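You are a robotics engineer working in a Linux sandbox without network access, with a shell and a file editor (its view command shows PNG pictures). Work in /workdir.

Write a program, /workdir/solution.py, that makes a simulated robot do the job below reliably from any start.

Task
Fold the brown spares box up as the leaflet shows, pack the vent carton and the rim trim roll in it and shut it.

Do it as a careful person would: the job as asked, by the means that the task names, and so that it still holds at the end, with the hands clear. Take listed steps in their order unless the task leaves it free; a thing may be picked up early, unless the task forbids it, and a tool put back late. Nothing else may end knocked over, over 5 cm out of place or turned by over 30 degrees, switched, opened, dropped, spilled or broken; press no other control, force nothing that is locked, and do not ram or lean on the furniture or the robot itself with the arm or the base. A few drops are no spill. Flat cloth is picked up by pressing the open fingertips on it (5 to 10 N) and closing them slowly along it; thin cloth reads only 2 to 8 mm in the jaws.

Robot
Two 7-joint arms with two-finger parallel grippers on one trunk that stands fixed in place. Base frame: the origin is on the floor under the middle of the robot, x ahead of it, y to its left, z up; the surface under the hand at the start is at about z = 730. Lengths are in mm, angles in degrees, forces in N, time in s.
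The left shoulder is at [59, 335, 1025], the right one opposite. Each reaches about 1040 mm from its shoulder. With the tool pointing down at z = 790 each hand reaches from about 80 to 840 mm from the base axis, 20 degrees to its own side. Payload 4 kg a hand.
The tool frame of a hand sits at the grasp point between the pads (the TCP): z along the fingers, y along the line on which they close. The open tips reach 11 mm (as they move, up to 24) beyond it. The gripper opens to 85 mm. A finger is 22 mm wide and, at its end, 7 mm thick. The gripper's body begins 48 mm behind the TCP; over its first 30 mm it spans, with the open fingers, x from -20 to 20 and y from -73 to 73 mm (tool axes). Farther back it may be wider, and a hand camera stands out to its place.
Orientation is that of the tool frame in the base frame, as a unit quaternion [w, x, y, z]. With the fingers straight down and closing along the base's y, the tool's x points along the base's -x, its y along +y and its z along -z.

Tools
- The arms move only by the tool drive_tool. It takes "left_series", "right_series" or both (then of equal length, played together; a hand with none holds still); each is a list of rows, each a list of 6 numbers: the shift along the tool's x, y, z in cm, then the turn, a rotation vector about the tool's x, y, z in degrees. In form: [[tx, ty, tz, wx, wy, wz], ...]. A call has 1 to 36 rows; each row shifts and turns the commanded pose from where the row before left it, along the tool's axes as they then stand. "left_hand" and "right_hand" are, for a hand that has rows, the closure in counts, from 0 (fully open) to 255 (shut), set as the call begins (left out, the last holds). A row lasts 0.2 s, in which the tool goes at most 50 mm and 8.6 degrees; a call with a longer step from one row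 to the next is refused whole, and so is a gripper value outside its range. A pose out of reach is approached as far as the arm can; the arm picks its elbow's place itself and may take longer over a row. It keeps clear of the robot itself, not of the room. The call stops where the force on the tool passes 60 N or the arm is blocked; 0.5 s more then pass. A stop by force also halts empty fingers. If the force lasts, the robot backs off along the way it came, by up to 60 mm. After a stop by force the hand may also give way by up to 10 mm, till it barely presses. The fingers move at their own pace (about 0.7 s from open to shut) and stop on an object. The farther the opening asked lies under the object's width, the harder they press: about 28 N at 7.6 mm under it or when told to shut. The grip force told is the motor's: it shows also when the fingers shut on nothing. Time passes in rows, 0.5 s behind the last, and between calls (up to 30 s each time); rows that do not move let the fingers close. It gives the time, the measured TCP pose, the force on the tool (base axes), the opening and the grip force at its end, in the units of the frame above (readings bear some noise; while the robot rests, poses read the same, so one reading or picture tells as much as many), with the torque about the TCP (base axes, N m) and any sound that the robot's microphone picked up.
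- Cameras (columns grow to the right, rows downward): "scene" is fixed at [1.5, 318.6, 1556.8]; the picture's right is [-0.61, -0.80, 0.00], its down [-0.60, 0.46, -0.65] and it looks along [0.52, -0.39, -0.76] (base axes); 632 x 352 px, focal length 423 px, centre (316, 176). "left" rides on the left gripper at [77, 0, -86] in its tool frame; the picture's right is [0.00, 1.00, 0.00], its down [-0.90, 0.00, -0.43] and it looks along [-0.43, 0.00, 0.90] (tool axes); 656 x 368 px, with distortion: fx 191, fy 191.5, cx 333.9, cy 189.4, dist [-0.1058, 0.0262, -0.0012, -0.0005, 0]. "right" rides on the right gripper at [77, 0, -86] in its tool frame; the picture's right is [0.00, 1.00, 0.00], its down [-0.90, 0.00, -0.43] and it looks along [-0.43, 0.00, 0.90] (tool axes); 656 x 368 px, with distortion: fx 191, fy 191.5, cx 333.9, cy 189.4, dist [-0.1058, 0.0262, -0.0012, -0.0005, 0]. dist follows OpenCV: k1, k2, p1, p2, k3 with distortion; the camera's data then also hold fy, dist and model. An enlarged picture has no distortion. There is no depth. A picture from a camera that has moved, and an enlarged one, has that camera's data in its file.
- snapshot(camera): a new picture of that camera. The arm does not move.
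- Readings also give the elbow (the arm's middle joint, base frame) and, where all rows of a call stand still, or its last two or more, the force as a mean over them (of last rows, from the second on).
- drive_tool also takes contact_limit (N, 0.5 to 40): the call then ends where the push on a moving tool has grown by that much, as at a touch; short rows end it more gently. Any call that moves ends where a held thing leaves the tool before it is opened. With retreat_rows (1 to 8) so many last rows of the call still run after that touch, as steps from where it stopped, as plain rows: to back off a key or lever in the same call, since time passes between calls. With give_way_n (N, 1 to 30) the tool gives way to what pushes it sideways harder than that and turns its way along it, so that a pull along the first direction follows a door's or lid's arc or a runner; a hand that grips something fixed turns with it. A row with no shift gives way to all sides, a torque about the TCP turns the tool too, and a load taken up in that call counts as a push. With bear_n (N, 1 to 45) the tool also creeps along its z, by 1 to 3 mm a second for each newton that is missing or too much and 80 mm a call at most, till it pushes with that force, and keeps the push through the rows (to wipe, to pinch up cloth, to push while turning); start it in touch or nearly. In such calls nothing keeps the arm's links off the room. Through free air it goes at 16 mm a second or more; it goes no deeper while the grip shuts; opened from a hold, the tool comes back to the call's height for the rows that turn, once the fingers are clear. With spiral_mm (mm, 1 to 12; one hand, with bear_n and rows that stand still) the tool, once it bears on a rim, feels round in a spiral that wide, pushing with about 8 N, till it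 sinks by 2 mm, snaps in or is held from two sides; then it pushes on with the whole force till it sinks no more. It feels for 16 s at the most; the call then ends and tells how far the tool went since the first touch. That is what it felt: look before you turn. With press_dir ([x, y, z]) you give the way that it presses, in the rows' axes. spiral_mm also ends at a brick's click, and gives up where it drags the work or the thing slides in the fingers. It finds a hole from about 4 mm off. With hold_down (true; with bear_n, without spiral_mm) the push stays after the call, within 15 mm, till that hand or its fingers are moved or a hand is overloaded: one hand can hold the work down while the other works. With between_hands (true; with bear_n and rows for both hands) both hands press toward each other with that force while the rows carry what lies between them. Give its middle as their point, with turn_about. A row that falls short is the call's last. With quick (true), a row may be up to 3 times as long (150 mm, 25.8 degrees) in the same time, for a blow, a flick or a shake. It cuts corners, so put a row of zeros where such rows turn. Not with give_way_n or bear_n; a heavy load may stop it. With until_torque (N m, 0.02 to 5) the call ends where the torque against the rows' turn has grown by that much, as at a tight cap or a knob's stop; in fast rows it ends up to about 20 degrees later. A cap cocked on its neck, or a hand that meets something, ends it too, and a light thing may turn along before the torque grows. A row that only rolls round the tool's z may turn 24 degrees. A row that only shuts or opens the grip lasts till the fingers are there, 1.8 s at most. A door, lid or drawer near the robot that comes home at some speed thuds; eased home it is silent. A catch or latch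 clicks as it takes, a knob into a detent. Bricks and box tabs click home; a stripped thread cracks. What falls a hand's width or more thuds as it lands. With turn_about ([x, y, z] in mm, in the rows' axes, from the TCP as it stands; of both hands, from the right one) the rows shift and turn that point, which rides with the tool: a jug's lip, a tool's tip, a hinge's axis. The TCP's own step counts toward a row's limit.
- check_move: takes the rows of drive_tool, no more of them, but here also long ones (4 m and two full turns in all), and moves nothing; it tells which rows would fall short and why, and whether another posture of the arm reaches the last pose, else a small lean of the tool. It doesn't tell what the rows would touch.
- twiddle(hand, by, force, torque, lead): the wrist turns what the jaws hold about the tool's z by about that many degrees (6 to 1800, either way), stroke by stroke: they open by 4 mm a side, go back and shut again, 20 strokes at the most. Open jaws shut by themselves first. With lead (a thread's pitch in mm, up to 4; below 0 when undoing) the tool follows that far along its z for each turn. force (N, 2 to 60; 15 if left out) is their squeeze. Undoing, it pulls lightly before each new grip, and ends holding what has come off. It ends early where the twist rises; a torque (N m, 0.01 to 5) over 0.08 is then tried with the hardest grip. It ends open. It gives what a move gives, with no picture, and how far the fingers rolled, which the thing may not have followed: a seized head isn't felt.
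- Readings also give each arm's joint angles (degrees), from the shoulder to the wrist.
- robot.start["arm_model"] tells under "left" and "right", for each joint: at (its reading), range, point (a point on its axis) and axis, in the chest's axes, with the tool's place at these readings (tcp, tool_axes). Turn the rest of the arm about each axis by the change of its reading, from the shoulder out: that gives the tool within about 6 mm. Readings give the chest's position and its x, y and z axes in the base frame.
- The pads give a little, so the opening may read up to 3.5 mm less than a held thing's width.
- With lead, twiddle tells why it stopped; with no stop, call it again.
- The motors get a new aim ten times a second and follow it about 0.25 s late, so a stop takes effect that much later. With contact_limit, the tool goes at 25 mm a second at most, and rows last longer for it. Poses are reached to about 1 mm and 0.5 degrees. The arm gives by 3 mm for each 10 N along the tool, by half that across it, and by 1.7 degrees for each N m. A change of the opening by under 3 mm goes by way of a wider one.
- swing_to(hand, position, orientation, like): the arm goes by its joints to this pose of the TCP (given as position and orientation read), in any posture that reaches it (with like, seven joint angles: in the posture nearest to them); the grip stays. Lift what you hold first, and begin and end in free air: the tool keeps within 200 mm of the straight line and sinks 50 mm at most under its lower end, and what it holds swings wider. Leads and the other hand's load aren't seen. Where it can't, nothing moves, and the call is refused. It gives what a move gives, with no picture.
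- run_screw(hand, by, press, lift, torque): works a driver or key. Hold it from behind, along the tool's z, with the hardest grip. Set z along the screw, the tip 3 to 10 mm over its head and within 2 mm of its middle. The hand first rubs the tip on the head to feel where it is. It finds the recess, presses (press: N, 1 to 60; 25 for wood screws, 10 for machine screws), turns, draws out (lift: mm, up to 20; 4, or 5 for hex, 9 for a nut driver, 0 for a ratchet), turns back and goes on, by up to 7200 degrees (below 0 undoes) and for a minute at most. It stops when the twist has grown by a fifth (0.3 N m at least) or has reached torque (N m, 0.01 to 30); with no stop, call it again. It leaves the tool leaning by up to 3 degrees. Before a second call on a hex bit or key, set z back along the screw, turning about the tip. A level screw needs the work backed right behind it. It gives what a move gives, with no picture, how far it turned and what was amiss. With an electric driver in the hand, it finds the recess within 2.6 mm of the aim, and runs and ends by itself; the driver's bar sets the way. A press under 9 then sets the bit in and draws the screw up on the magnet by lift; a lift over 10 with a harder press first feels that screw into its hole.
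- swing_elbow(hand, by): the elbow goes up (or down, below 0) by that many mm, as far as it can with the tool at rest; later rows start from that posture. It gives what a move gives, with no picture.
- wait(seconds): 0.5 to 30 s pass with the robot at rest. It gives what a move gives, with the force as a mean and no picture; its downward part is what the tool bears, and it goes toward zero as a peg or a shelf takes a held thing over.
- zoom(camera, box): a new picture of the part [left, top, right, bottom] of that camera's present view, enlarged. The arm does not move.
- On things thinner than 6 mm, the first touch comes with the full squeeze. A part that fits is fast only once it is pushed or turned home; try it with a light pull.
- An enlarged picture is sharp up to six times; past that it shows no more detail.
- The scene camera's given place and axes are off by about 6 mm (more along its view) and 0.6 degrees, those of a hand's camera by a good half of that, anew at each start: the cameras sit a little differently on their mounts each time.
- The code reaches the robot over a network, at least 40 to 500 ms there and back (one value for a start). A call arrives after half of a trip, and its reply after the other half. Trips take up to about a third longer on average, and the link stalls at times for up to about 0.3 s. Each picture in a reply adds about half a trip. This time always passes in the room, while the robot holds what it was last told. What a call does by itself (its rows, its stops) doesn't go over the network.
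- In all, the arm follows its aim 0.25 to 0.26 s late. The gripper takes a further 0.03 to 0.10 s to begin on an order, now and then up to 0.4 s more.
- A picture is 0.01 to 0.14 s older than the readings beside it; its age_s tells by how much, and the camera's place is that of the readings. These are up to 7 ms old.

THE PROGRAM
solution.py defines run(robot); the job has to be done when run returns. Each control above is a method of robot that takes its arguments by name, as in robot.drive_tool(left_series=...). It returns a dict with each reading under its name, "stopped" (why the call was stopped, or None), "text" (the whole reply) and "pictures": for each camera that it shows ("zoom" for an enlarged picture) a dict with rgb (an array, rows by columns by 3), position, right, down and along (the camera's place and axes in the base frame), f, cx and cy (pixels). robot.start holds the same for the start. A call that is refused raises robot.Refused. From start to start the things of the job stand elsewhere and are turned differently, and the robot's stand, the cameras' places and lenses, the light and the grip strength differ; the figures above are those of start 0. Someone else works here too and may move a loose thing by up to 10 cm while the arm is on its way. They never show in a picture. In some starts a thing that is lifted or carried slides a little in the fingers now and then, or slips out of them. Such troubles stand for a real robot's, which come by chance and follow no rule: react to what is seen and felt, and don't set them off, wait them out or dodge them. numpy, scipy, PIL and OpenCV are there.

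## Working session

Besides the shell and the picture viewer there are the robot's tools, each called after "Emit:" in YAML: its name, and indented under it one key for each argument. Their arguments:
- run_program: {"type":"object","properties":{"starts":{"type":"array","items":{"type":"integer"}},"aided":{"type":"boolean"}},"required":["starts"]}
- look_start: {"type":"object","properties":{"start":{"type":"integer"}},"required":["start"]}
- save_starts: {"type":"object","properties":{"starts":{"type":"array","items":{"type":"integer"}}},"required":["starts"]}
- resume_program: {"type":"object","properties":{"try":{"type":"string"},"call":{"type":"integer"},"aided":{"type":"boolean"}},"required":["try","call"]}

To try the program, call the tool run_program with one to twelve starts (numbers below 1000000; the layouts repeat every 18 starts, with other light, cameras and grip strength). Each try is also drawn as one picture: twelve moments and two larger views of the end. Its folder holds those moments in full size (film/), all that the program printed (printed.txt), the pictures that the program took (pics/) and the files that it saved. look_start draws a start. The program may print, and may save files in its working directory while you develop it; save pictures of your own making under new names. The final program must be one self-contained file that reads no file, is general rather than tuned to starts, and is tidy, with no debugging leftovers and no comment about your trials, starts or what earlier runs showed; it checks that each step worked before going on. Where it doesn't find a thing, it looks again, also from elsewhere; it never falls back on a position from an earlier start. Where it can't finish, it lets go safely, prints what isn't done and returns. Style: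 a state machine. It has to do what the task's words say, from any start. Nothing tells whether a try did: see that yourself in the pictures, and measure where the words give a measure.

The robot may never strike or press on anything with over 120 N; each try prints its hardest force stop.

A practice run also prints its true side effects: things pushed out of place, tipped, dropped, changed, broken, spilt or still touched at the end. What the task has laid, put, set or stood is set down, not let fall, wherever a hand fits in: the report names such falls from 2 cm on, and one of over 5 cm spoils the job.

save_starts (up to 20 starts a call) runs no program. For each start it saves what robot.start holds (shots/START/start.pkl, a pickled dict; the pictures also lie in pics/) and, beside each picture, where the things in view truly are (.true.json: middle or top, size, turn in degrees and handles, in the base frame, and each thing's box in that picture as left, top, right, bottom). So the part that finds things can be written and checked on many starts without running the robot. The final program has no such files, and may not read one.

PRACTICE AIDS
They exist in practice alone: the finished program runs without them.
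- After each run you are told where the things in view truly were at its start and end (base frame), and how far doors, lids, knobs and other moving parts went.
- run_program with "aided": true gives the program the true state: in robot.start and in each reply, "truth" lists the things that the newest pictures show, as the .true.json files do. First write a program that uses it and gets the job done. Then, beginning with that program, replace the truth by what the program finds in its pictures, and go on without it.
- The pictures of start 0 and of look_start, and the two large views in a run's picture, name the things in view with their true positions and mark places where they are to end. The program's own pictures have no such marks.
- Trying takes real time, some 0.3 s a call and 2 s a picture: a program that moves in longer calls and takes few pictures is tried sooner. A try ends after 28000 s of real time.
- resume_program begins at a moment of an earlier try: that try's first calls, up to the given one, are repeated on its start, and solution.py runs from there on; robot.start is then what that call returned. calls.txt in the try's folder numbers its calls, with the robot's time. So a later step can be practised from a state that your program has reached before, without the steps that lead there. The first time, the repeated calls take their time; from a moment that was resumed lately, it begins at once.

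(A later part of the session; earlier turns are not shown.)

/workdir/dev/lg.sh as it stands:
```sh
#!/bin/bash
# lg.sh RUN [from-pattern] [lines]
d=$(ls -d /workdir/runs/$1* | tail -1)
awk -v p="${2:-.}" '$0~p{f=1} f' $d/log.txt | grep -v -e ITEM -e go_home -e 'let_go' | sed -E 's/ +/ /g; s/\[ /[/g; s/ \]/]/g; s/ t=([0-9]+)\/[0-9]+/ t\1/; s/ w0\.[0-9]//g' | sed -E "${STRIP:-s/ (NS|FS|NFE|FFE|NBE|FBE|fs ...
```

```bash
cd /workdir; STRIP='s/ (NBE|FBE|fs|ns|ffe|fbe|nfe|nbe)=-?[0-9]+\??//g' W=200 dev/lg.sh 058_start57 '== .*roll the front' 75
```

```text
== [185] t312 roll the front wall | NS=78 FS=80 NFE=83 FFE=83 box [390.0, 70.0, 731.0] 179.0 0 | est (389.4,70.8,729.8) -0.7
 [190] t316 LOOK q=0.96 est (388.7,70.5,729.8) -0.6 | box [390.0, 70.0, 731.0] 179.0 0 
 [191] t323 pin r [-19.6 -44.3 73.] e[0.4 0.7 0.] F[1.3 0. -0.5] l [18.6 184.2 210.7] e[-1.4 -0.8 0.7] F[-0.6 1. 0.3] NS=78 FS=80 NFE=83 FFE=83
 [192] t326 hold_down r [-19.5 -44.3 10.7] e[0.5 0.7 -1.3] F[0.8 -0.1 -0.7] NS=78 FS=80 NFE=83 FFE=83
 [193] t327 hold_down r [-19.8 -44.1 3.9] e[4.1 2.1 15.8] F[-0.7 -2.5 33.] NS=78 FS=80 NFE=83 FFE=83
 [194] t327 LOOK q=0.92 est (389.1,70.9,729.8) -0.7 | box [390.0, 70.0, 731.0] 179.0 0 
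 [195] t329 set_against_edge l [-20.7 191.8 71.6] e[-0.7 1.8 1.6] F[-0.4 0.7 -0.8] NS=78 FS=80 NFE=83 FFE=83
 [196] t332 set_against_edge l [-19.6 189.7 7.1] e[0.4 -0.3 1.1] F[-0.3 1.4 -0.9] NS=78 FS=80 NFE=83 FFE=83
 [197] t334 set_against_edge l [-20.1 180.9 0.] e[-0.7 6.5 1.2] F[-0.4 9.8 4.] NS=78 FS=80 NFE=83 FFE=83
 [198] t336 raise_front_wall l [-20.9 165.2 33.9] e[-0.6 7.5 2.2] F[1.4 13.4 7.4] NS=78 FS=80 NFE=83 FFE=83 WT=23 IW=25
 [199] t337 raise_front_wall l [-21. 197.5 3.2] e[-1. 0.5 0.2] F[0.2 0.6 -0.1] NS=78 FS=80 NFE=83 FFE=83 WT=6 IW=7
 [200] t338 raise_front_wall l [-21.3 186.8 1.8] e[-1.3 4.2 0.8] F[0.1 5.4 2.] NS=78 FS=80 NFE=83 FFE=83 WT=6 IW=7
 [201] t344 raise_front_wall l [-20.7 88.2 72.6] e[-0.7 0.9 1.2] F[-2.1 2.7 4.] NS=78 FS=80 NFE=83 FFE=83 FW=59 WT=46 IW=25
 [202] t347 raise_front_wall l [-20.1 52. 58.8] e[-0.1 -1.6 2.8] F[-0.6 0.9 6.7] NS=80 FS=81 NFE=92 FFE=92 FW=87 WT=46 IW=35
 [203] t348 raise_front_wall l [-19.7 54.2 57.7] e[0.3 -2.8 2.7] F[0.4 -1.9 4.] NS=81 FS=81 NFE=88 FFE=88 FW=84 WT=51 IW=35
 [204] t349 raise_front_wall l [-20. 66. 55.5] e[-0. -0.5 1.5] F[0.3 0.7 1.8] w45.6 NS=82 FS=82 NFE=101 FFE=101 FW=92 WT=50 IW=29
 [205] t351 pinch_front_wall l [-19.8 69.7 26.6] e[0.2 -1.8 2.6] F[-0.1 -1. 6.6] w46.7 NS=86 FS=86 NFE=94 FFE=94 FW=91 WT=56 IW=74
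 [206] t353 pinch_front_wall l [-19.8 67.8 20.] e[0.2 -0.2 1.] F[0.6 -0.8 4.8] w29.7 NS=86 FS=86 NFE=91 FFE=91 FW=90 WT=59 IW=85
 TEXT stopped in row 3 (left hand): the held thing left the tool; the commanded pose is now the measured one
 [207] t354 pinch_front_wall l [-19.5 67.5 17.] e[0. 0. 0.] F[0.4 1.1 -1.2] w30.5 NS=87 FS=87 NFE=90 FFE=90 FW=88 WT=57 IW=90 BW=1
 [208] t355 pinch_front_wall l [-19.2 68.4 6.9] e[0.8 -0.1 0.9] F[1.6 0.5 1.1] w30.0 NS=87 FS=87 NFE=89 FFE=89 FW=88 WT=57 IW=94
 [209] t357 pinch_front_wall l [-20. 66.7 1.4] e[0. -0.3 2.4] F[-0. 2.8 7.3] w34.9 NS=87 FS=87 NFE=89 FFE=89 FW=87 WT=45 IW=98
 [210] t358 pinch_front_wall l [-20.2 69.1 2.3] e[-0.2 -0.9 0.3] F[-0.7 -2.8 1.] w29.5 NS=87 FS=87 NFE=89 FFE=89 FW=88 WT=45 IW=104
 [211] t359 pinch_front_wall l [-20.7 73. 3.7] e[-0.7 -0.5 0.2] F[0.5 -1.4 -1.8] w21.6 NS=87 FS=87 NFE=90 FFE=90 FW=90 WT=48 IW=114
 [212] t360 pinch_front_wall l [-19.5 76.9 5.2] e[0.5 -0.6 0.7] F[0.3 -1.1 -1.3] w12.5 NS=87 FS=87 NFE=90 FFE=90 FW=90 WT=54 IW=121 BW=1
 [213] t361 pinch_front_wall l [-19.7 78.9 4.6] e[0.3 0.4 -0.4] F[0.5 -0.7 -2.2] w9.1 NS=88 FS=88 NFE=90 FFE=90 FW=91 WT=58 IW=121
 [214] t364 lock_front_wall r [72.1 77.6 81.9] e[0.1 -0.4 -3.1] F[0.9 0.7 -0.9] NS=88 FS=88 NFE=90 FFE=90 FW=91 WT=59 IW=120 BW=-1
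 [215] t366 lock_front_wall r [72.6 78.7 56.3] e[0.6 1. -2.7] F[-0.6 0.2 0.7] NS=88 FS=88 NFE=90 FFE=90 FW=91 WT=59 IW=120 BW=-1
 [216] t369 lock_front_wall r [72.2 85.2 49.1] e[8.3 9.2 26.2] F[-0.1 -0.1 36.4] NS=88 FS=88 NFE=90 FFE=90 FW=90 WT=60 IW=119 BW=-1
 [217] t371 lock_front_wall l [-20.3 78.7 3.4] e[-0.3 0.2 -1.6] F[0.7 0.2 -2.4] w9.1 NS=88 FS=88 NFE=90 FFE=90 FW=90 WT=60 IW=119 BW=-1
 [218] t372 lock_front_wall l [-20.6 78.4 3.8] e[-0.6 -0.1 -1.2] F[0.2 -0.3 0.7] w34.4 NS=88 FS=88 NFE=90 FFE=90 FW=90 WT=62 IW=100 BW=-1
 [219] t374 lock_front_wall r [71.7 87.6 98.4] e[-0.4 2.2 -1.6] F[-0.1 0.4 0.2] l [-19.6 77.2 100.9] e[1. -1.2 0.9] F[0.5 -0.6 0.] w34.0 NS=86 FS=88 NFE=85 FFE=86 FW=52 WT=34 IW=70
 [224] t381 LOOK q=0.97 est (380.5,66.3,729.8) -5.3 fw=49 wt=55 iw=27 | box [382.0, 66.0, 731.0] 175.0 0 NS=86? FS=88 NFE=85 FFE=86 FW=52 WT=34 IW=70
!! SETBACK [224] t381 Setback the front wall is not locked
== [224] t381 recover | NS=86? FS=88 NFE=85 FFE=86 FW=52 WT=34 IW=70 box [382.0, 66.0, 731.0] 175.0 0 | est (380.5,66.3,729.8) -5.3 fw=49 wt=55 iw=27
== [228] t385 roll the front wall | NS=86? FS=88 NFE=85 FFE=86 FW=52 WT=34 IW=70 box [382.0, 66.0, 731.0] 175.0 0 | est (380.5,66.3,729.8) -5.3 fw=49 wt=55 iw=27
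 [233] t388 LOOK q=0.96 est (380.5,66.4,729.8) -5.3 fw=48 wt=56 iw=27 | box [382.0, 66.0, 731.0] 175.0 0 NS=86? FS=88 NFE=85 FFE=86 FW=52 WT=34 IW=70
!! SETBACK [233] t388 Misplaced the things are not where the work needs them
== [233] t388 arrange | NS=86? FS=88 NFE=85 FFE=86 FW=52 WT=34 IW=70 box [382.0, 66.0, 731.0] 175.0 0 | est (380.5,66.4,729.8) -5.3 fw=48 wt=56 iw=27
 [242] t394 LOOK q=0.96 est (380.5,66.3,729.8) -5.3 fw=48 wt=56 iw=27 | box [382.0, 66.0, 731.0] 175.0 0 NS=86? FS=88 NFE=85 FFE=86 FW=52 WT=34 IW=70
 PLACE [390. 80. 729.8] 1
 [243] t397 drag_box l [0.5 0.9 91.5] e[0.5 0.9 -1.5] F[0. -0.4 -0.1] r [-1.3 -247. 92.4] e[-1.3 -2. -0.6] F[-0.8 0.1 0.9] NS=86 FS=88 NFE=85 FFE=86 FW=52 WT=34 IW=70
 [244] t401 drag_box l [-0.3 0.5 11.9] e[-0.3 0.5 -0.1] F[-0.1 -0.3 -0.3] r [0.4 -245.5 11.5] e[0.4 -0.5 -0.5] F[-0.5 -0.2 -0.2] NS=86 FS=88 NFE=85 FFE=86 FW=52 WT=34 IW=70
 [245] t402 drag_box l [-0.7 1.1 2.8] e[0.6 -0. 4.6] F[0.3 0.7 11.] r [-0.8 -245.3 2.8] e[0.3 0.5 4.] F[0.5 1.1 13.3] NS=86 FS=88 NFE=84 FFE=86 FW=52 WT=34 IW=70
 [247] t402 LOOK q=0.74 est (379.8,66.4,729.8) -5.1 fw=53 wt=61 iw=31 | box [382.0, 66.0, 731.0] 175.0 0 NS=86 FS=88 NFE=84 FFE=86 FW=52 WT=34 IW=70
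 [248] t408 drag_box l [11.7 18. 2.8] e[1.3 -3.5 4.9] F[-1.6 -3.4 11.4] r [30.6 -228.8 2.7] e[-3.2 -1.2 5.4] F[-5.6 -3.4 16.4] NS=86 FS=88 NFE=84 FFE=85 FW=51 WT=34 IW=70
 [250] t408 LOOK q=0.61 est (392.0,78.1,729.8) -1.4 fw=54 wt=60 iw=30 | box [394.0, 78.0, 731.0] 178.0 0 NS=86 FS=88 NFE=84 FFE=85 FW=51 WT=34 IW=70
 [251] t413 drag_box l [-0.7 7.5 2.7] e[4.6 -3.2 5.6] F[3.8 -1.2 12.8] r [8.7 -239.1 2.8] e[-3. -0.9 5.6] F[-5.5 -2.6 15.] NS=86 FS=88 NFE=84 FFE=85 FW=51 WT=34 IW=70
 [253] t413 LOOK q=0.65 est (391.8,79.9,729.8) -0.8 fw=2 iw=-1 | box [394.0, 80.0, 731.0] 179.0 0 NS=86 FS=88 NFE=84 FFE=85 FW=51 WT=34 IW=70
 [254] t418 drag_box l [0.7 7. 79.3] e[1.1 1.3 -0.7] F[1.2 0.7 1.1] r [7.9 -241.9 79.3] e[1.8 -0.8 -0.7] F[0.6 1.3 0.8] NS=86 FS=88 NFE=84 FFE=85 FW=51 WT=34 IW=70
 [259] t422 LOOK q=0.96 est (391.8,80.8,729.8) -0.7 fw=48 wt=56 iw=27 | box [394.0, 81.0, 732.0] 179.0 0 NS=86? FS=88 NFE=84 FFE=85 FW=51 WT=34 IW=70
== [259] t422 roll the front wall | NS=86? FS=88 NFE=84 FFE=85 FW=51 WT=34 IW=70 box [394.0, 81.0, 732.0] 179.0 0 | est (391.8,80.8,729.8) -0.7 fw=48 wt=56 iw=27
 [263] t425 LOOK q=0.96 est (391.7,80.8,729.8) -0.7 fw=48 wt=56 iw=27 | box [394.0, 81.0, 732.0] 179.0 0 NS=86? FS=88 NFE=84 FFE=85 FW=51 WT=34 IW=70
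 [264] t431 pin r [-20.4 -44.8 72.5] e[-0.4 0.2 -0.5] F[0.4 0.1 0.] l [20.8 185.5 210.2] e[0.8 0.5 0.2] F[0.1 0.2 0.1] NS=86 FS=88 NFE=84 FFE=85 FW=51 WT=34 IW=70
 [265] t434 hold_down r [-19.5 -44.4 11.2] e[0.5 0.6 -0.8] F[-0.8 -0.1 0.5] NS=86 FS=88 NFE=84 FFE=85 FW=51 WT=34 IW=70
 [266] t436 hold_down r [-19.7 -44.6 3.8] e[4.3 1.8 16.] F[-2.3 -6.1 34.8] NS=86 FS=88 NFE=84 FFE=85 FW=51 WT=34 IW=70
 [267] t436 LOOK q=0.93 est (391.9,80.7,729.8) -0.8 fw=50 wt=59 iw=30 | box [394.0, 81.0, 731.0] 179.0 0 NS=86 FS=88 NFE=84 FFE=85 FW=51 WT=34 IW=70
 [268] t438 straddle_front_wall l [-19.3 123.8 90.3] e[0.7 1.7 1.8] F[0.4 -0.2 0.5] w42.3 NS=86 FS=88 NFE=84 FFE=85 FW=51 WT=34 IW=70
 [269] t444 straddle_front_wall l [-20. 63.2 37.5] e[-0. 0.7 -0.] F[-1.6 2.6 -0.3] w42.9 NS=86 FS=87 NFE=89 FFE=89 FW=88 WT=36 IW=75
 [270] t446 pinch_front_wall l [-19.3 71. 24.1] e[0.7 -0.5 0.1] F[0.4 -2.6 1.1] w42.9 NS=87 FS=87 NFE=89 FFE=89 FW=85 WT=40 IW=94
 [271] t447 pinch_front_wall l [-20. 69.8 19.4] e[0. 1.8 0.4] F[0.4 1.7 2.] w30.1 NS=88 FS=88 NFE=89 FFE=89 FW=88 WT=45 IW=100
 [272] t449 pinch_front_wall l [-19.9 68.7 5.] e[0.1 0.2 -1.] F[-2.4 0.1 0.5] w35.6 NS=89 FS=89 NFE=89 FFE=89 FW=86 WT=18 IW=118
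 [273] t451 pinch_front_wall l [-18.9 68.7 2.] e[1.1 1.7 3.] F[-2.2 4.4 7.3] w35.3 NS=88 FS=89 NFE=89 FFE=89 FW=86 WT=35 IW=105
 [274] t453 pinch_front_wall l [-18.5 70.5 2.7] e[1.5 0.5 0.7] F[1.9 0.9 2.2] w27.2 NS=88 FS=89 NFE=89 FFE=90 FW=88 WT=45 IW=108
 [275] t454 pinch_front_wall l [-19. 74. 3.4] e[1. 0.5 -0.1] F[0.9 1.2 0.3] w19.8 NS=88 FS=89 NFE=90 FFE=90 FW=90 WT=47 IW=117
 [276] t456 pinch_front_wall l [-19.6 77.9 4.4] e[0.4 0.4 -0.1] F[0.2 -0.7 0.2] w11.6 NS=88 FS=89 NFE=90 FFE=90 FW=90 WT=55 IW=121
 [277] t459 lock_front_wall r [72.3 78.9 84.8] e[0.3 0.9 -0.2] F[-0.9 -0.4 -0.3] NS=88 FS=89 NFE=90 FFE=90 FW=90 WT=56 IW=120
 [278] t461 lock_front_wall r [72.6 78.7 59.] e[0.6 0.7 0.] F[-1. 0.3 -0.6] NS=88 FS=89 NFE=90 FFE=90 FW=90 WT=56 IW=120
 [279] t464 lock_front_wall r [71.4 79.2 50.9] e[6.3 8.6 30.3] F[-2.9 -4.3 41.9] NS=88 FS=89 NFE=90 FFE=90 FW=90 WT=70 IW=108 BW=-1
 TEXT stopped in row 3 (left hand): the held thing left the tool; the commanded pose is now the measured one
 [280] t465 lock_front_wall r [72.4 79.2 52.6] e[0. 0. 0.] F[-0.2 0.1 2.3] l [-20.6 78. 11.8] e[0. 0. 0.] F[-0.3 -0. -1.3] w12.9 NS=88 FS=88 NFE=90 FFE=90 FW=90 WT=63 IW=111 FWg=1
!! SETBACK [280] t465 Slipped stopped in row 3 (left hand): the held thing left the tool; the commanded pose is now the measured one
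== [280] t465 recover | NS=88 FS=88 NFE=90 FFE=90 FW=90 WT=63 IW=111 FWg=1 box [395.0, 82.0, 732.0] 179.0 0 | est (391.9,80.7,729.8) -0.8 fw=50 wt=59 iw=30
== [285] t473 roll the front wall | NS=86 FS=88 NFE=84 FFE=86 FW=52 WT=37 IW=71 FWg=1 box [395.0, 76.0, 731.0] 179.0 0 | est (391.9,80.7,729.8) -0.8 fw=50 wt=59 iw=30
 [290] t480 LOOK q=0.97 est (393.3,76.1,729.8) -0.6 fw=49 wt=55 iw=26 | box [395.0, 76.0, 731.0] 179.0 0 NS=86? FS=88 NFE=84 FFE=86 FW=52 WT=37 IW=71 FWg=1 FL=1
```

```bash
cd /workdir; for r in 056_start19 058_start58 058_start54 058_start59 058_start63 058_start55; do echo $r; STRIP='s/ (NBE|FBE|fs|ns|ffe|fbe|nfe|nbe)=-?[0-9]+\??//g; s/ e\[[^]]*\]//g; s/_front_wall//' W=150 dev/lg.sh $r '== .*roll the front' 27 | tail -18; done
```

```text
056_start19
 [160] t305 raise l [-20.7 168.3 32.5] F[0.6 13.5 7.1] NS=83 FS=83 NFE=87 FFE=87 WT=22 IW=23
 [161] t307 raise l [-21.6 197.5 2.3] F[0.2 0.6 0.2] NS=83 FS=83 NFE=87 FFE=87 WT=5 IW=6
 [162] t308 raise l [-21.5 188.4 1.2] F[-0.3 6.2 2.] NS=83 FS=83 NFE=87 FFE=87 WT=5 IW=6
 [163] t314 raise l [-19.7 87.2 72.6] F[-1.2 2. 2.8] NS=83 FS=83 NFE=87 FFE=87 FW=61 WT=47 IW=22
 [164] t317 raise l [-19.6 50.9 59.6] F[-0.4 -0.8 3.8] NS=83 FS=83 NFE=93 FFE=93 FW=87 WT=56 IW=22
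 [165] t318 raise l [-19.5 54.2 58.3] F[-0.4 -1. 5.1] NS=83 FS=83 NFE=88 FFE=89 FW=83 WT=62 IW=22
 [166] t319 raise l [-19.4 66.6 56.1] F[0.4 1.4 0.9] w45.0 NS=84 FS=84 NFE=98 FFE=98 FW=91 WT=59 IW=18
 [167] t322 pinch l [-19.7 68.8 27.2] F[1.1 -0.3 5.1] w45.5 NS=89 FS=89 NFE=94 FFE=94 FW=91 WT=91 IW=30
 [168] t323 pinch l [-19.8 68.3 24.2] F[-0.6 5.2 9.6] w31.6 NS=90 FS=90 NFE=90 FFE=90 FW=90 WT=98 IW=36
 TEXT stopped in row 5 (left hand): the held thing left the tool; the commanded pose is now the measured one
 [169] t324 pinch l [-19.4 68.2 13.5] F[-0.7 0.7 0.] w31.0 NS=90 FS=90 NFE=90 FFE=90 FW=90 WT=97 IW=50 BW=1
 TEXT stopped in row 3 (left hand): the held thing left the tool; the commanded pose is now the measured one
 [170] t326 pinch l [-19.1 68.4 10.5] F[-0.2 -0.4 -0.4] w30.3 NS=90 FS=90 NFE=90 FFE=90 FW=90 WT=98 IW=51
 [171] t327 pinch l [-19.2 68.4 10.1] F[-0.5 1.6 5.8] w30.7 NS=90 FS=90 NFE=90 FFE=90 FW=90 WT=98 IW=51
 [172] t328 pinch l [-19.3 66.7 2.2] F[-0.7 2.6 6.8] w34.3 NS=90 FS=90 NFE=90 FFE=90 FW=89 WT=97 IW=48
 [173] t330 pinch l [-19.5 69.8 2.8] F[0.2 -1.5 3.6] w28.7 NS=90 FS=90 NFE=90 FFE=90 FW=89 WT=97 IW=57
 [174] t332 pinch l [-20.3 72.4 3.1] F[1.3 -1.5 1.2] w23.8 NS=90 FS=90 NFE=90 FFE=90 FW=89 WT=92 IW=68
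 [175] t334 pinch l [-20.4 78.1 4.2] F[-0.4 1.1 1.] w16.0 NS=90 FS=90 NFE=90 FFE=90 FW=89 WT=74 IW=98
058_start58
 [157] t325 raise l [-20.1 167.4 32.6] F[0.9 13.4 7.3] NS=80 FS=80 NFE=88 FFE=85 WT=22 IW=25
 [158] t326 raise l [-19.8 197.1 3.4] F[0.1 0.1 0.4] NS=80 FS=80 NFE=88 FFE=85 WT=5 IW=7
 [159] t328 raise l [-19.9 187.8 0.9] F[1.1 6.3 0.7] NS=80 FS=80 NFE=88 FFE=85 WT=5 IW=7
 [160] t334 raise l [-19.8 87.7 73.] F[0.1 2. 3.4] NS=80 FS=80 NFE=87 FFE=85 FW=62 WT=43 IW=25
 [161] t337 raise l [-19.9 50.7 60.2] F[0.9 -0.7 6.1] NS=81 FS=81 NFE=95 FFE=95 FW=90 WT=46 IW=30
 [162] t338 raise l [-19.8 54.1 58.7] F[0.4 -1.6 5.2] NS=82 FS=82 NFE=90 FFE=90 FW=85 WT=53 IW=30
 [163] t340 raise l [-20.6 65.7 55.] F[0.8 0.7 2.9] w45.2 NS=82 FS=82 NFE=99 FFE=99 FW=91 WT=52 IW=26
 [164] t342 pinch l [-20.6 68.2 26.5] F[-0.6 -0.6 5.7] w46.2 NS=87 FS=87 NFE=94 FFE=94 FW=91 WT=68 IW=59
 [165] t344 pinch l [-20.3 67.9 22.3] F[-0.5 3.3 6.9] w30.2 NS=88 FS=88 NFE=93 FFE=93 FW=91 WT=80 IW=60
 [166] t346 pinch l [-18.7 68.3 9.1] F[-0.2 1.7 5.2] w30.2 NS=90 FS=90 NFE=92 FFE=92 FW=90 WT=94 IW=57
 [167] t347 pinch l [-19.2 65.8 1.9] F[0.8 1.8 6.7] w37.8 NS=89 FS=89 NFE=90 FFE=90 FW=88 WT=88 IW=53
 [168] t349 pinch l [-19.2 68.8 2.5] F[1.8 -2.1 -1.4] w29.7 NS=89 FS=89 NFE=90 FFE=90 FW=88 WT=87 IW=65
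 [169] t351 pinch l [-19.1 72.6 3.2] F[2.4 -1.9 -3.9] w22.2 NS=89 FS=89 NFE=90 FFE=90 FW=88 WT=87 IW=75
 [170] t352 pinch l [-20. 76.6 3.6] F[2.9 -1.9 -3.9] w14.2 NS=89 FS=89 NFE=90 FFE=90 FW=89 WT=71 IW=103
 [171] t354 pinch l [-20.2 79.2 3.7] F[3.2 -0.6 -2.6] w9.2 NS=89 FS=89 NFE=90 FFE=90 FW=90 WT=70 IW=110
 [172] t357 lock r [72.2 78.6 82.7] F[0.4 0.1 0.3] NS=89 FS=89 NFE=90 FFE=90 FW=90 WT=70 IW=110
 [173] t359 lock r [72.3 78.6 57.5] F[-0.7 0.4 0.3] NS=89 FS=89 NFE=90 FFE=90 FW=90 WT=70 IW=110
 TEXT heard: click, click
058_start54
 [161] t290 raise l [-19.9 166.9 33.8] F[0.1 12.2 6.] NS=81 FS=77 NFE=84 FFE=87 WT=24 IW=22
 [162] t292 raise l [-20.3 196.8 3.9] F[-0.2 -0.2 -0.1] NS=81 FS=77 NFE=84 FFE=87 WT=6 IW=6
 [163] t293 raise l [-19.7 187.7 1.2] F[0.3 6.5 1.] NS=81 FS=77 NFE=84 FFE=87 WT=6 IW=6
 [164] t299 raise l [-20. 87.6 73.8] F[0.7 1.9 3.6] NS=81 FS=77 NFE=84 FFE=87 FW=62 WT=45 IW=21
 [165] t302 raise l [-19.9 51.7 59.7] F[-0.1 -1. 6.8] NS=82 FS=81 NFE=97 FFE=99 FW=90 WT=52 IW=22
 [166] t303 raise l [-20.1 54.6 58.9] F[-0.1 -1.3 6.2] NS=82 FS=82 NFE=92 FFE=95 FW=86 WT=57 IW=22
 [167] t304 raise l [-20. 66.1 55.9] F[1.3 -0.2 4.2] w46.3 NS=83 FS=83 NFE=100 FFE=100 FW=91 WT=56 IW=19
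 [168] t307 pinch l [-20. 69.4 27.8] F[-0. -0.4 4.5] w46.3 NS=90 FS=90 NFE=94 FFE=94 FW=91 WT=93 IW=27
 [169] t308 pinch l [-20. 67.8 24.5] F[-1.5 2.9 9.] w30.7 NS=90 FS=90 NFE=92 FFE=92 FW=90 WT=98 IW=35
 [170] t310 pinch l [-19.5 67.5 10.6] F[0.3 1.8 6.3] w30.7 NS=90 FS=90 NFE=91 FFE=92 FW=90 WT=98 IW=50
 [171] t311 pinch l [-20.5 66.3 2.2] F[-1.3 -0.1 5.3] w34.9 NS=90 FS=90 NFE=90 FFE=90 FW=90 WT=97 IW=46
 [172] t313 pinch l [-20.8 69.5 2.5] F[-1.7 -2.6 -0.1] w28.7 NS=90 FS=89 NFE=90 FFE=90 FW=88 WT=92 IW=61
 [173] t315 pinch l [-20.5 72.5 3.6] F[-1.1 -2.2 -2.5] w22.5 NS=90 FS=89 NFE=90 FFE=90 FW=88 WT=87 IW=76
 [174] t316 pinch l [-20.2 76.3 4.5] F[-1.3 -4.1 -2.1] w15.4 NS=90 FS=89 NFE=90 FFE=90 FW=89 WT=72 IW=101
 [175] t317 pinch l [-20.2 79.3 4.7] F[-0.9 -3.8 -3.3] w9.3 NS=90 FS=89 NFE=90 FFE=90 FW=90 WT=70 IW=110
 [176] t320 lock r [72.7 77.8 85.3] F[-0. -0.5 0.3] NS=90 FS=89 NFE=90 FFE=90 FW=90 WT=71 IW=110
 [177] t322 lock r [72.9 79.4 59.8] F[0.5 0.8 0.2] NS=90 FS=89 NFE=90 FFE=90 FW=90 WT=71 IW=109
 TEXT heard: click, click
058_start59
 [217] t436 raise l [-20.4 165.6 33.8] F[-0.1 13.7 8.9] NS=80 FS=80 NFE=85 FFE=85 WT=19 IW=30 NW=1 FWg=1?
 [218] t438 raise l [-19.5 196.6 2.4] F[1. 0.6 -0.5] NS=80 FS=80 NFE=85 FFE=85 WT=4 IW=10 NW=1 FWg=1?
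 [219] t440 raise l [-19.8 187.5 1.2] F[1.6 9.1 0.9] NS=80 FS=80 NFE=85 FFE=85 WT=5 IW=10 NW=1 FWg=1?
 [220] t445 raise l [-19.4 87.5 72.9] F[-0.4 2.3 4.5] NS=80 FS=80 NFE=85 FFE=85 FW=67 WT=26 IW=36 NW=1 FWg=1?
 [221] t449 raise l [-19.1 52. 58.2] F[-1.2 0.4 6.5] NS=80 FS=79 NFE=102 FFE=102 FW=92 WT=39 IW=37 NW=1 FWg=1?
 [222] t450 raise l [-19.2 54.4 57.2] F[0.6 -2. 6.5] NS=80 FS=80 NFE=97 FFE=98 FW=89 WT=41 IW=40 NW=1 FWg=1?
 [223] t452 raise l [-19.2 65.5 54.7] F[-0.4 1. 2.1] w45.8 NS=80 FS=80 NFE=106 FFE=106 FW=93 WT=41 IW=37 NW=1 FWg=1?
 [224] t454 pinch l [-19.1 67.7 26.6] F[0.3 -1.2 6.1] w47.0 NS=85 FS=85 NFE=92 FFE=92 FW=90 WT=50 IW=80 NW=1 FWg=1?
 TEXT stopped in row 3 (left hand): the held thing left the tool; the commanded pose is now the measured one
 [225] t456 pinch l [-18.4 68. 21.8] F[-0.4 -0.4 -1.7] w29.9 NS=86 FS=86 NFE=90 FFE=90 FW=89 WT=47 IW=96 NW=1 FWg=1?
 [226] t457 pinch l [-18.5 67.9 21.] F[0.3 0.7 3.8] w29.9 NS=86 FS=86 NFE=91 FFE=91 FW=90 WT=47 IW=96 NW=1 FWg=1?
 [227] t459 pinch l [-19.3 68. 6.5] F[0.2 0.9 3.2] w29.9 NS=86 FS=86 NFE=90 FFE=90 FW=89 WT=44 IW=105 NW=1 FWg=1?
 [228] t460 pinch l [-19.4 66.6 1.7] F[-0.6 0.9 9.3] w34.8 NS=86 FS=86 NFE=89 FFE=89 FW=88 WT=40 IW=101 NW=1 FWg=1?
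 [229] t462 pinch l [-19.5 68.3 2.4] F[0.4 -2.3 2.6] w30.7 NS=86 FS=86 NFE=89 FFE=89 FW=88 WT=34 IW=111 NW=1 FWg=1?
 [230] t463 pinch l [-20.1 72.7 3.2] F[0.3 -1.9 -1.5] w22.5 NS=87 FS=87 NFE=90 FFE=90 FW=90 WT=37 IW=122 NW=1 FWg=1?
 [231] t465 pinch l [-20.1 77. 4.] F[1.1 -1.4 -0.8] w15.9 NS=87 FS=87 NFE=90 FFE=90 FW=90 WT=46 IW=123 NW=1 FWg=1?
 [232] t466 pinch l [-20. 78.8 3.7] F[-0.1 1. -3.2] w9.1 NS=88 FS=88 NFE=90 FFE=90 FW=91 WT=56 IW=123 NW=1 FWg=1?
 [233] t470 lock r [72.1 78.6 83.1] F[-0. -0.2 -0.1] NS=88 FS=88 NFE=90 FFE=90 FW=91 WT=58 IW=121 BW=-1 NW=1? FWg=1
058_start63
 [157] t273 raise r [-20.6 166.4 34.] F[0.8 13. 7.5] NS=78 FS=80 NFE=87 FFE=84 WT=20 IW=28
 [158] t274 raise r [-21.1 196.6 4.] F[-0.7 0.1 -0.2] NS=78 FS=80 NFE=87 FFE=84 WT=4 IW=9
 [159] t276 raise r [-20.3 187.6 2.4] F[0. 4.6 2.1] NS=78 FS=80 NFE=87 FFE=84 WT=5 IW=9
 [160] t281 raise r [-20. 87.5 73.7] F[-0.5 1.3 4.1] NS=78 FS=80 NFE=87 FFE=84 FW=62 WT=37 IW=31
 [161] t284 raise r [-19.9 52.2 59.5] F[-0.9 -0.3 6.1] NS=80 FS=80 NFE=97 FFE=97 FW=92 WT=37 IW=38
 [162] t285 raise r [-19.7 54.3 57.7] F[-0.6 -1.9 6.1] NS=80 FS=80 NFE=93 FFE=93 FW=88 WT=42 IW=39
 [163] t286 raise r [-19.9 66.3 55.2] F[0.1 1.8 3.5] w45.5 NS=81 FS=81 NFE=103 FFE=103 FW=92 WT=42 IW=36
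 [164] t289 pinch r [-19.7 68.7 26.5] F[-1.7 -2. 7.] w47.4 NS=84 FS=84 NFE=91 FFE=91 FW=89 WT=47 IW=83
 [165] t290 pinch r [-19.1 68. 21.4] F[-0.2 2. 6.6] w30.1 NS=85 FS=85 NFE=92 FFE=92 FW=91 WT=44 IW=98
 TEXT stopped in row 3 (right hand): the held thing left the tool; the commanded pose is now the measured one
 [166] t291 pinch r [-19.1 68.3 16.7] F[0.7 1.5 -1.] w30.1 NS=86 FS=86 NFE=90 FFE=90 FW=89 WT=44 IW=103
 [167] t292 pinch r [-18.2 68.2 7.8] F[0.7 2.3 2.8] w30.1 NS=86 FS=86 NFE=90 FFE=90 FW=89 WT=42 IW=106
 [168] t294 pinch r [-19.4 66.2 1.9] F[-1. 4. 9.6] w34.7 NS=86 FS=86 NFE=90 FFE=90 FW=89 WT=36 IW=103
 [169] t296 pinch r [-19.4 69.3 2.9] F[-0.8 1.2 2.9] w28.0 NS=86 FS=86 NFE=90 FFE=90 FW=89 WT=32 IW=117
 [170] t298 pinch r [-19.6 72.9 3.1] F[0.5 -1.4 -0.2] w21.4 NS=87 FS=87 NFE=90 FFE=90 FW=90 WT=37 IW=123
 [171] t299 pinch r [-19.3 77.1 4.4] F[-0.4 1.2 -1.2] w14.5 NS=87 FS=87 NFE=90 FFE=90 FW=90 WT=48 IW=123
 [172] t300 pinch r [-20. 78.1 4.9] F[-0.1 2.6 -4.4] w9.2 NS=88 FS=88 NFE=90 FFE=90 FW=91 WT=58 IW=122 BW=1
 [173] t304 lock l [71.6 80.7 83.6] F[0.4 -0.2 0.7] NS=88 FS=88 NFE=90 FFE=90 FW=91 WT=59 IW=120 BW=-1
058_start55
 [160] t302 raise l [-19.6 168. 32.9] F[-0. 11.6 5.9] NS=80 FS=79 NFE=88 FFE=87 WT=22 IW=24
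 [161] t304 raise l [-19. 197.4 1.6] F[0.9 -0.1 0.1] NS=80 FS=79 NFE=88 FFE=87 WT=6 IW=6
 [162] t305 raise l [-19.7 189. 0.1] F[-1.2 6.8 2.5] NS=80 FS=79 NFE=88 FFE=87 WT=6 IW=6
 [163] t311 raise l [-19.2 87.8 73.7] F[0.7 1.4 4.1] NS=80 FS=79 NFE=88 FFE=87 FW=66 WT=38 IW=24
 [164] t314 raise l [-19.7 53.2 60.8] F[-0.2 0.6 7.9] NS=80 FS=79 NFE=98 FFE=97 FW=92 WT=36 IW=36
 [165] t315 raise l [-20. 54.3 58.9] F[0.1 -1.9 6.6] NS=80 FS=80 NFE=95 FFE=96 FW=90 WT=40 IW=37
 [166] t317 raise l [-19.7 66.7 55.6] F[0.6 -0. 3.6] w47.0 NS=80 FS=80 NFE=99 FFE=99 FW=92 WT=41 IW=34
 [167] t319 pinch l [-19.9 68.2 27.2] F[-0. -1.9 5.1] w47.9 NS=84 FS=84 NFE=91 FFE=91 FW=88 WT=49 IW=79
 [168] t321 pinch l [-19.6 70. 26.2] F[-1.3 3.7 6.1] w28.8 NS=85 FS=85 NFE=92 FFE=92 FW=91 WT=46 IW=97
 TEXT stopped in row 1 (left hand): the held thing left the tool; the commanded pose is now the measured one
 [169] t322 pinch l [-20. 68.5 22.2] F[-0.4 1.1 0.1] w30.2 NS=86 FS=86 NFE=91 FFE=91 FW=89 WT=45 IW=97
 [170] t324 pinch l [-17.4 68.1 8.3] F[0.8 1. 3.3] w30.2 NS=86 FS=86 NFE=90 FFE=90 FW=89 WT=42 IW=106
 [171] t325 pinch l [-17.5 66.1 1.9] F[0.1 1.8 5.4] w36.5 NS=86 FS=86 NFE=89 FFE=89 FW=87 WT=30 IW=105
 [172] t327 pinch l [-18.6 68.7 2.] F[1. -2.7 -0.9] w34.1 NS=86 FS=86 NFE=89 FFE=89 FW=89 WT=15 IW=121
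 [173] t328 pinch l [-19.7 72.2 3.] F[1.5 -3.2 -1.3] w33.5 NS=86 FS=86 NFE=89 FFE=89 FW=89 WT=14 IW=122
 [174] t329 pinch l [-20.1 76. 3.2] F[-0.5 -3.1 -2.] w33.5 NS=86 FS=86 NFE=89 FFE=89 FW=88 WT=14 IW=122
 [175] t330 pinch l [-19.8 77.2 3.6] F[-1. -3.1 -1.6] w33.5 NS=86 FS=86 NFE=89 FFE=89 FW=88 WT=14 IW=122 BW=1
 [176] t332 pinch l [-19.8 78.3 5.4] F[-0.3 -2.5 -3.4] w33.5 NS=86 FS=86 NFE=89 FFE=89 FW=88 WT=14 IW=122 BW=1
```

```bash
cd /workdir; for r in 056_start19 058_start57; do echo $r; STRIP='s/ (fs|ns|ffe|fbe|nfe|nbe)=-?[0-9]+\??//g; s/ e\[[^]]*\]//g' W=160 dev/lg.sh $r '== .*fold the back ears' 40 | grep -v LOOK; done
```

```text
056_start19
== [103] t194 fold the back ears | NS=87 FS=87 NFE=-13 FFE=-13 NBE=-13 FBE=-13 box [485.0, -100.0, 731.0] -179.0 0 | est (486.7,-101.3,729.7) 0.8
 [109] t202 pin l [2. 46.2 74.3] F[0.2 -0.4 0.1] r [20.7 -187.9 209.6] F[0.7 0.4 0.1] NS=87 FS=87 NFE=-13 FFE=-13 NBE=-13 FBE=-13
 [110] t205 hold_down l [-0.5 41.9 10.9] F[0.5 -0.2 0.1] NS=87 FS=87 NFE=-13 FFE=-13 NBE=-13 FBE=-13
 [111] t206 hold_down l [0.5 41.8 3.5] F[1.2 0.5 27.7] NS=87 FS=87 NFE=-13 FFE=-13 NBE=-13 FBE=-13
 [113] t209 fold_ears r [132.5 -84.8 90.5] F[-0.6 0.2 0.5] NS=87 FS=87 NFE=-13 FFE=-13 NBE=-13 FBE=-13
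 [114] t212 fold_ears r [135.7 -84.4 12.9] F[0.5 -0.8 -0.9] NS=87 FS=87 NFE=-13 FFE=-13 NBE=-13 FBE=-13
 [115] t217 fold_ears r [77.3 -44.8 12.7] F[-0.7 -0.2 0.3] NS=87 FS=82 NFE=-13 FFE=-13 NBE=-13 FBE=168
 [116] t220 fold_ears r [73.3 -111.4 88.5] F[-0.2 0.1 0.3] NS=87 FS=82 NFE=-13 FFE=-13 NBE=-13 FBE=90
 [117] t221 inspect r [21.5 -190.3 209.9] F[-0.6 0. 0.] NS=87 FS=82 NFE=-13 FFE=-13 NBE=-13 FBE=90
 [119] t224 fold_ears r [-135.3 -87. 88.5] F[-0.2 -0.2 0.1] NS=87 FS=82 NFE=-13 FFE=-13 NBE=-13 FBE=90
 [120] t227 fold_ears r [-134.5 -85.4 12.7] F[-0. -1. -0.2] NS=87 FS=82 NFE=-13 FFE=-13 NBE=-13 FBE=90
 [121] t231 fold_ears r [-75.6 -44.4 13.1] F[0.7 0.1 0.3] NS=83 FS=82 NFE=-13 FFE=-13 NBE=166 FBE=90
 [122] t234 fold_ears r [-71.8 -112.9 91.] F[-0.3 -0.2 -0.4] NS=83 FS=82 NFE=-13 FFE=-13 NBE=86 FBE=90
 [123] t236 inspect r [22. -189.1 207.9] F[0. 0.4 -0.3] NS=83 FS=82 NFE=-13 FFE=-13 NBE=86 FBE=90
 [125] t238 unpin l [1.8 38.6 90.3] F[-0. -0.2 0.1] NS=83 FS=82 NFE=-13 FFE=-13 NBE=86 FBE=90
== [125] t238 fold the front ears | NS=83 FS=82 NFE=-13 FFE=-13 NBE=86 FBE=90 box [484.0, -100.0, 731.0] -179.0 0 | est (485.1,-100.4,729.7) 0.8
 [131] t245 pin r [-2. -41.9 74.9] F[-0.1 -0.1 0.6] l [19.6 189.2 210.1] F[0.5 -0. 0.1] NS=83 FS=82 NFE=-13 FFE=-13 NBE=86 FBE=90
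 [132] t248 hold_down r [0.4 -40.9 11.6] F[-0.5 0. 0.4] NS=83 FS=82 NFE=-13 FFE=-13 NBE=86 FBE=90
 [133] t250 hold_down r [-0.6 -40.6 3.4] F[-1.5 -1.8 28.8] NS=83 FS=82 NFE=-13 FFE=-13 NBE=86 FBE=90
 [135] t252 fold_ears l [138. 91.2 92.1] F[0.8 -0.4 0.1] NS=83 FS=82 NFE=-13? FFE=-13 NBE=86 FBE=90
 [136] t257 fold_ears l [136.6 86.8 13.7] F[-0.4 -0.4 -0.5] NS=83 FS=82 NFE=-13? FFE=-13 NBE=86 FBE=90
 [137] t261 fold_ears l [76.6 44.3 12.4] F[-0.8 0.2 -0.3] NS=83 FS=83 NFE=-13? FFE=168 NBE=86 FBE=90
 [138] t263 fold_ears l [74.8 109.3 90.2] F[0.1 1. -1.] NS=83 FS=83 NFE=-13? FFE=87 NBE=86 FBE=90
 [139] t265 inspect l [20.5 190.2 210.1] F[0.2 -0. 0.] NS=83 FS=83 NFE=-13 FFE=87 NBE=86 FBE=90
 [141] t267 fold_ears l [-132.1 88.3 85.8] F[0.1 -0.2 -0.1] NS=83 FS=83 NFE=-13 FFE=87 NBE=86 FBE=90
 [142] t271 fold_ears l [-135. 84.6 12.7] F[0.6 0.5 0.4] NS=83 FS=83 NFE=-13 FFE=87 NBE=86 FBE=90
 [143] t275 fold_ears l [-77.3 44.6 12.4] F[1.3 -0.1 -1.4] NS=84 FS=83 NFE=168 FFE=87 NBE=86 FBE=90
 [144] t278 fold_ears l [-71.2 111.3 88.9] F[0.1 -0.3 -0.6] NS=83 FS=83 NFE=87 FFE=87 NBE=86 FBE=90
 [145] t279 inspect l [20.9 186.4 206.9] F[-0.2 0.2 0.1] NS=83 FS=83 NFE=87 FFE=87 NBE=86 FBE=90
 [147] t282 unpin r [-3.3 -39.7 89.4] F[-0.7 -0.4 -0.8] NS=83 FS=83 NFE=87 FFE=87 NBE=86 FBE=90
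== [147] t282 roll the front wall | NS=83 FS=83 NFE=87 FFE=87 NBE=86 FBE=90 box [484.0, -99.0, 731.0] -179.0 0 | est (485.2,-99.8,729.7) 0.9
058_start57
== [141] t234 fold the back ears | NS=86 FS=88 NFE=-10 FFE=-13 NBE=-10 FBE=-13 box [390.0, 70.0, 731.0] 179.0 0 | est (389.6,69.9,729.8) -0.6
 [147] t239 pin l [-1.2 40.4 71.9] F[0. -0.2 0.3] r [21.5 -188.2 209.6] F[-0.5 -0.2 -0.2] NS=86 FS=88 NFE=-10 FFE=-13 NBE=-10 FBE=-13
 [148] t242 hold_down l [-0.4 41.3 11.5] F[-1. 0.6 -0.9] NS=86 FS=88 NFE=-10 FFE=-13 NBE=-10 FBE=-13
 [149] t244 hold_down l [0.5 41.7 3.3] F[-0.7 2.6 32.1] NS=86 FS=88 NFE=-10 FFE=-13 NBE=-10 FBE=-13
 [151] t245 fold_ears r [134.3 -85.6 88.9] F[-0.4 -0.2 0.2] NS=86 FS=88 NFE=-10 FFE=-13 NBE=-10 FBE=-13
 [152] t249 fold_ears r [135.8 -85.9 11.3] F[-0.3 0.5 -0.7] NS=86 FS=88 NFE=-10 FFE=-13 NBE=-10 FBE=-13
 [153] t253 fold_ears r [76. -44.9 25.8] F[-0.2 -0.1 1.1] NS=86 FS=80 NFE=-10 FFE=-13 NBE=-10 FBE=162
 [154] t255 fold_ears r [74.5 -110.2 90.5] F[-0.1 -0. 0.6] NS=86 FS=80 NFE=-10 FFE=-13 NBE=-10 FBE=83
 [155] t257 inspect r [20. -189.1 208.9] F[0.3 0.9 -0.3] NS=86 FS=80 NFE=-10 FFE=-13 NBE=-10 FBE=83
 [157] t259 fold_ears r [-132.8 -85. 89.] F[0.1 -0.1 -0.8] NS=86 FS=80 NFE=-10 FFE=-13 NBE=-10 FBE=83
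 [158] t263 fold_ears r [-135. -85.6 10.7] F[0.9 -0.6 -0.7] NS=86 FS=80 NFE=-10 FFE=-13 NBE=-10 FBE=83
 [159] t267 fold_ears r [-77.4 -45.4 24.4] F[1.1 0. -0.2] NS=78 FS=80 NFE=-10 FFE=-13 NBE=165 FBE=83
 [160] t269 fold_ears r [-72.3 -111.6 89.5] F[0.2 -0.4 0.8] NS=78 FS=80 NFE=-10 FFE=-13 NBE=85 FBE=83
 [161] t271 inspect r [21.9 -186.7 209.4] F[0.2 0.7 -0.6] NS=78 FS=80 NFE=-10 FFE=-13 NBE=85 FBE=83
 [163] t273 unpin l [0.4 40.8 90.] F[0.2 -0.2 -0.2] NS=78 FS=80 NFE=-10 FFE=-13 NBE=85 FBE=83
== [163] t273 fold the front ears | NS=78 FS=80 NFE=-10 FFE=-13 NBE=85 FBE=83 box [390.0, 70.0, 731.0] 179.0 0 | est (388.8,70.0,729.8) -0.6
 [169] t278 pin r [0.9 -43.1 73.3] F[0.2 0. -0.5] l [21.6 186.8 210.6] F[0.2 -0.4 0.1] NS=78 FS=80 NFE=-10 FFE=-13 NBE=85 FBE=83
 [170] t281 hold_down r [0.5 -42. 11.5] F[0.4 0.7 0.1] NS=78 FS=80 NFE=-10 FFE=-13 NBE=85 FBE=83
 [171] t282 hold_down r [0.4 -41.8 3.5] F[-0.2 -2.6 31.6] NS=78 FS=80 NFE=-10 FFE=-13 NBE=85 FBE=83
 [173] t284 fold_ears l [135.7 83. 89.4] F[1.1 0.4 0.6] NS=78 FS=80 NFE=-10? FFE=-13 NBE=85 FBE=83
 [174] t288 fold_ears l [135.1 84.1 12.] F[-0.3 -0.4 0.3] NS=78 FS=80 NFE=-10? FFE=-13 NBE=85 FBE=83
 [175] t292 fold_ears l [76.4 44.2 25.] F[-1.4 0.5 -0.6] NS=78 FS=81 NFE=-10? FFE=163 NBE=85 FBE=83
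 [176] t294 fold_ears l [75. 110.4 90.1] F[0.7 0.4 0.1] NS=78 FS=80 NFE=-10? FFE=83 NBE=85 FBE=83
 [177] t296 inspect l [19.8 188.1 209.5] F[-0.5 0.3 -0.1] NS=78 FS=80 NFE=-10 FFE=83 NBE=85 FBE=83
 [179] t299 fold_ears l [-134.6 86.2 88.4] F[-1. 0.9 0.1] NS=78 FS=80 NFE=-10 FFE=83 NBE=85 FBE=83
 [180] t303 fold_ears l [-135.2 84.9 10.5] F[0. 0. -0.1] NS=78 FS=80 NFE=-10 FFE=83 NBE=85 FBE=83
 [181] t306 fold_ears l [-76.4 44.6 24.8] F[1. -0.1 -0.4] NS=79 FS=80 NFE=163 FFE=83 NBE=85 FBE=83
 [182] t309 fold_ears l [-73.6 110.4 89.7] F[-0.4 -0.2 0.4] NS=78 FS=80 NFE=83 FFE=83 NBE=85 FBE=83
 [183] t310 inspect l [20.8 185.2 208.1] F[-0.3 0.3 -0.9] NS=78 FS=80 NFE=83 FFE=83 NBE=85 FBE=83
 [185] t312 unpin r [0.9 -41.6 88.8] F[0.6 -0.4 -0.2] NS=78 FS=80 NFE=83 FFE=83 NBE=85 FBE=83
== [185] t312 roll the front wall | NS=78 FS=80 NFE=83 FFE=83 NBE=85 FBE=83 box [390.0, 70.0, 731.0] 179.0 0 | est (389.4,70.8,729.8) -0.7
```

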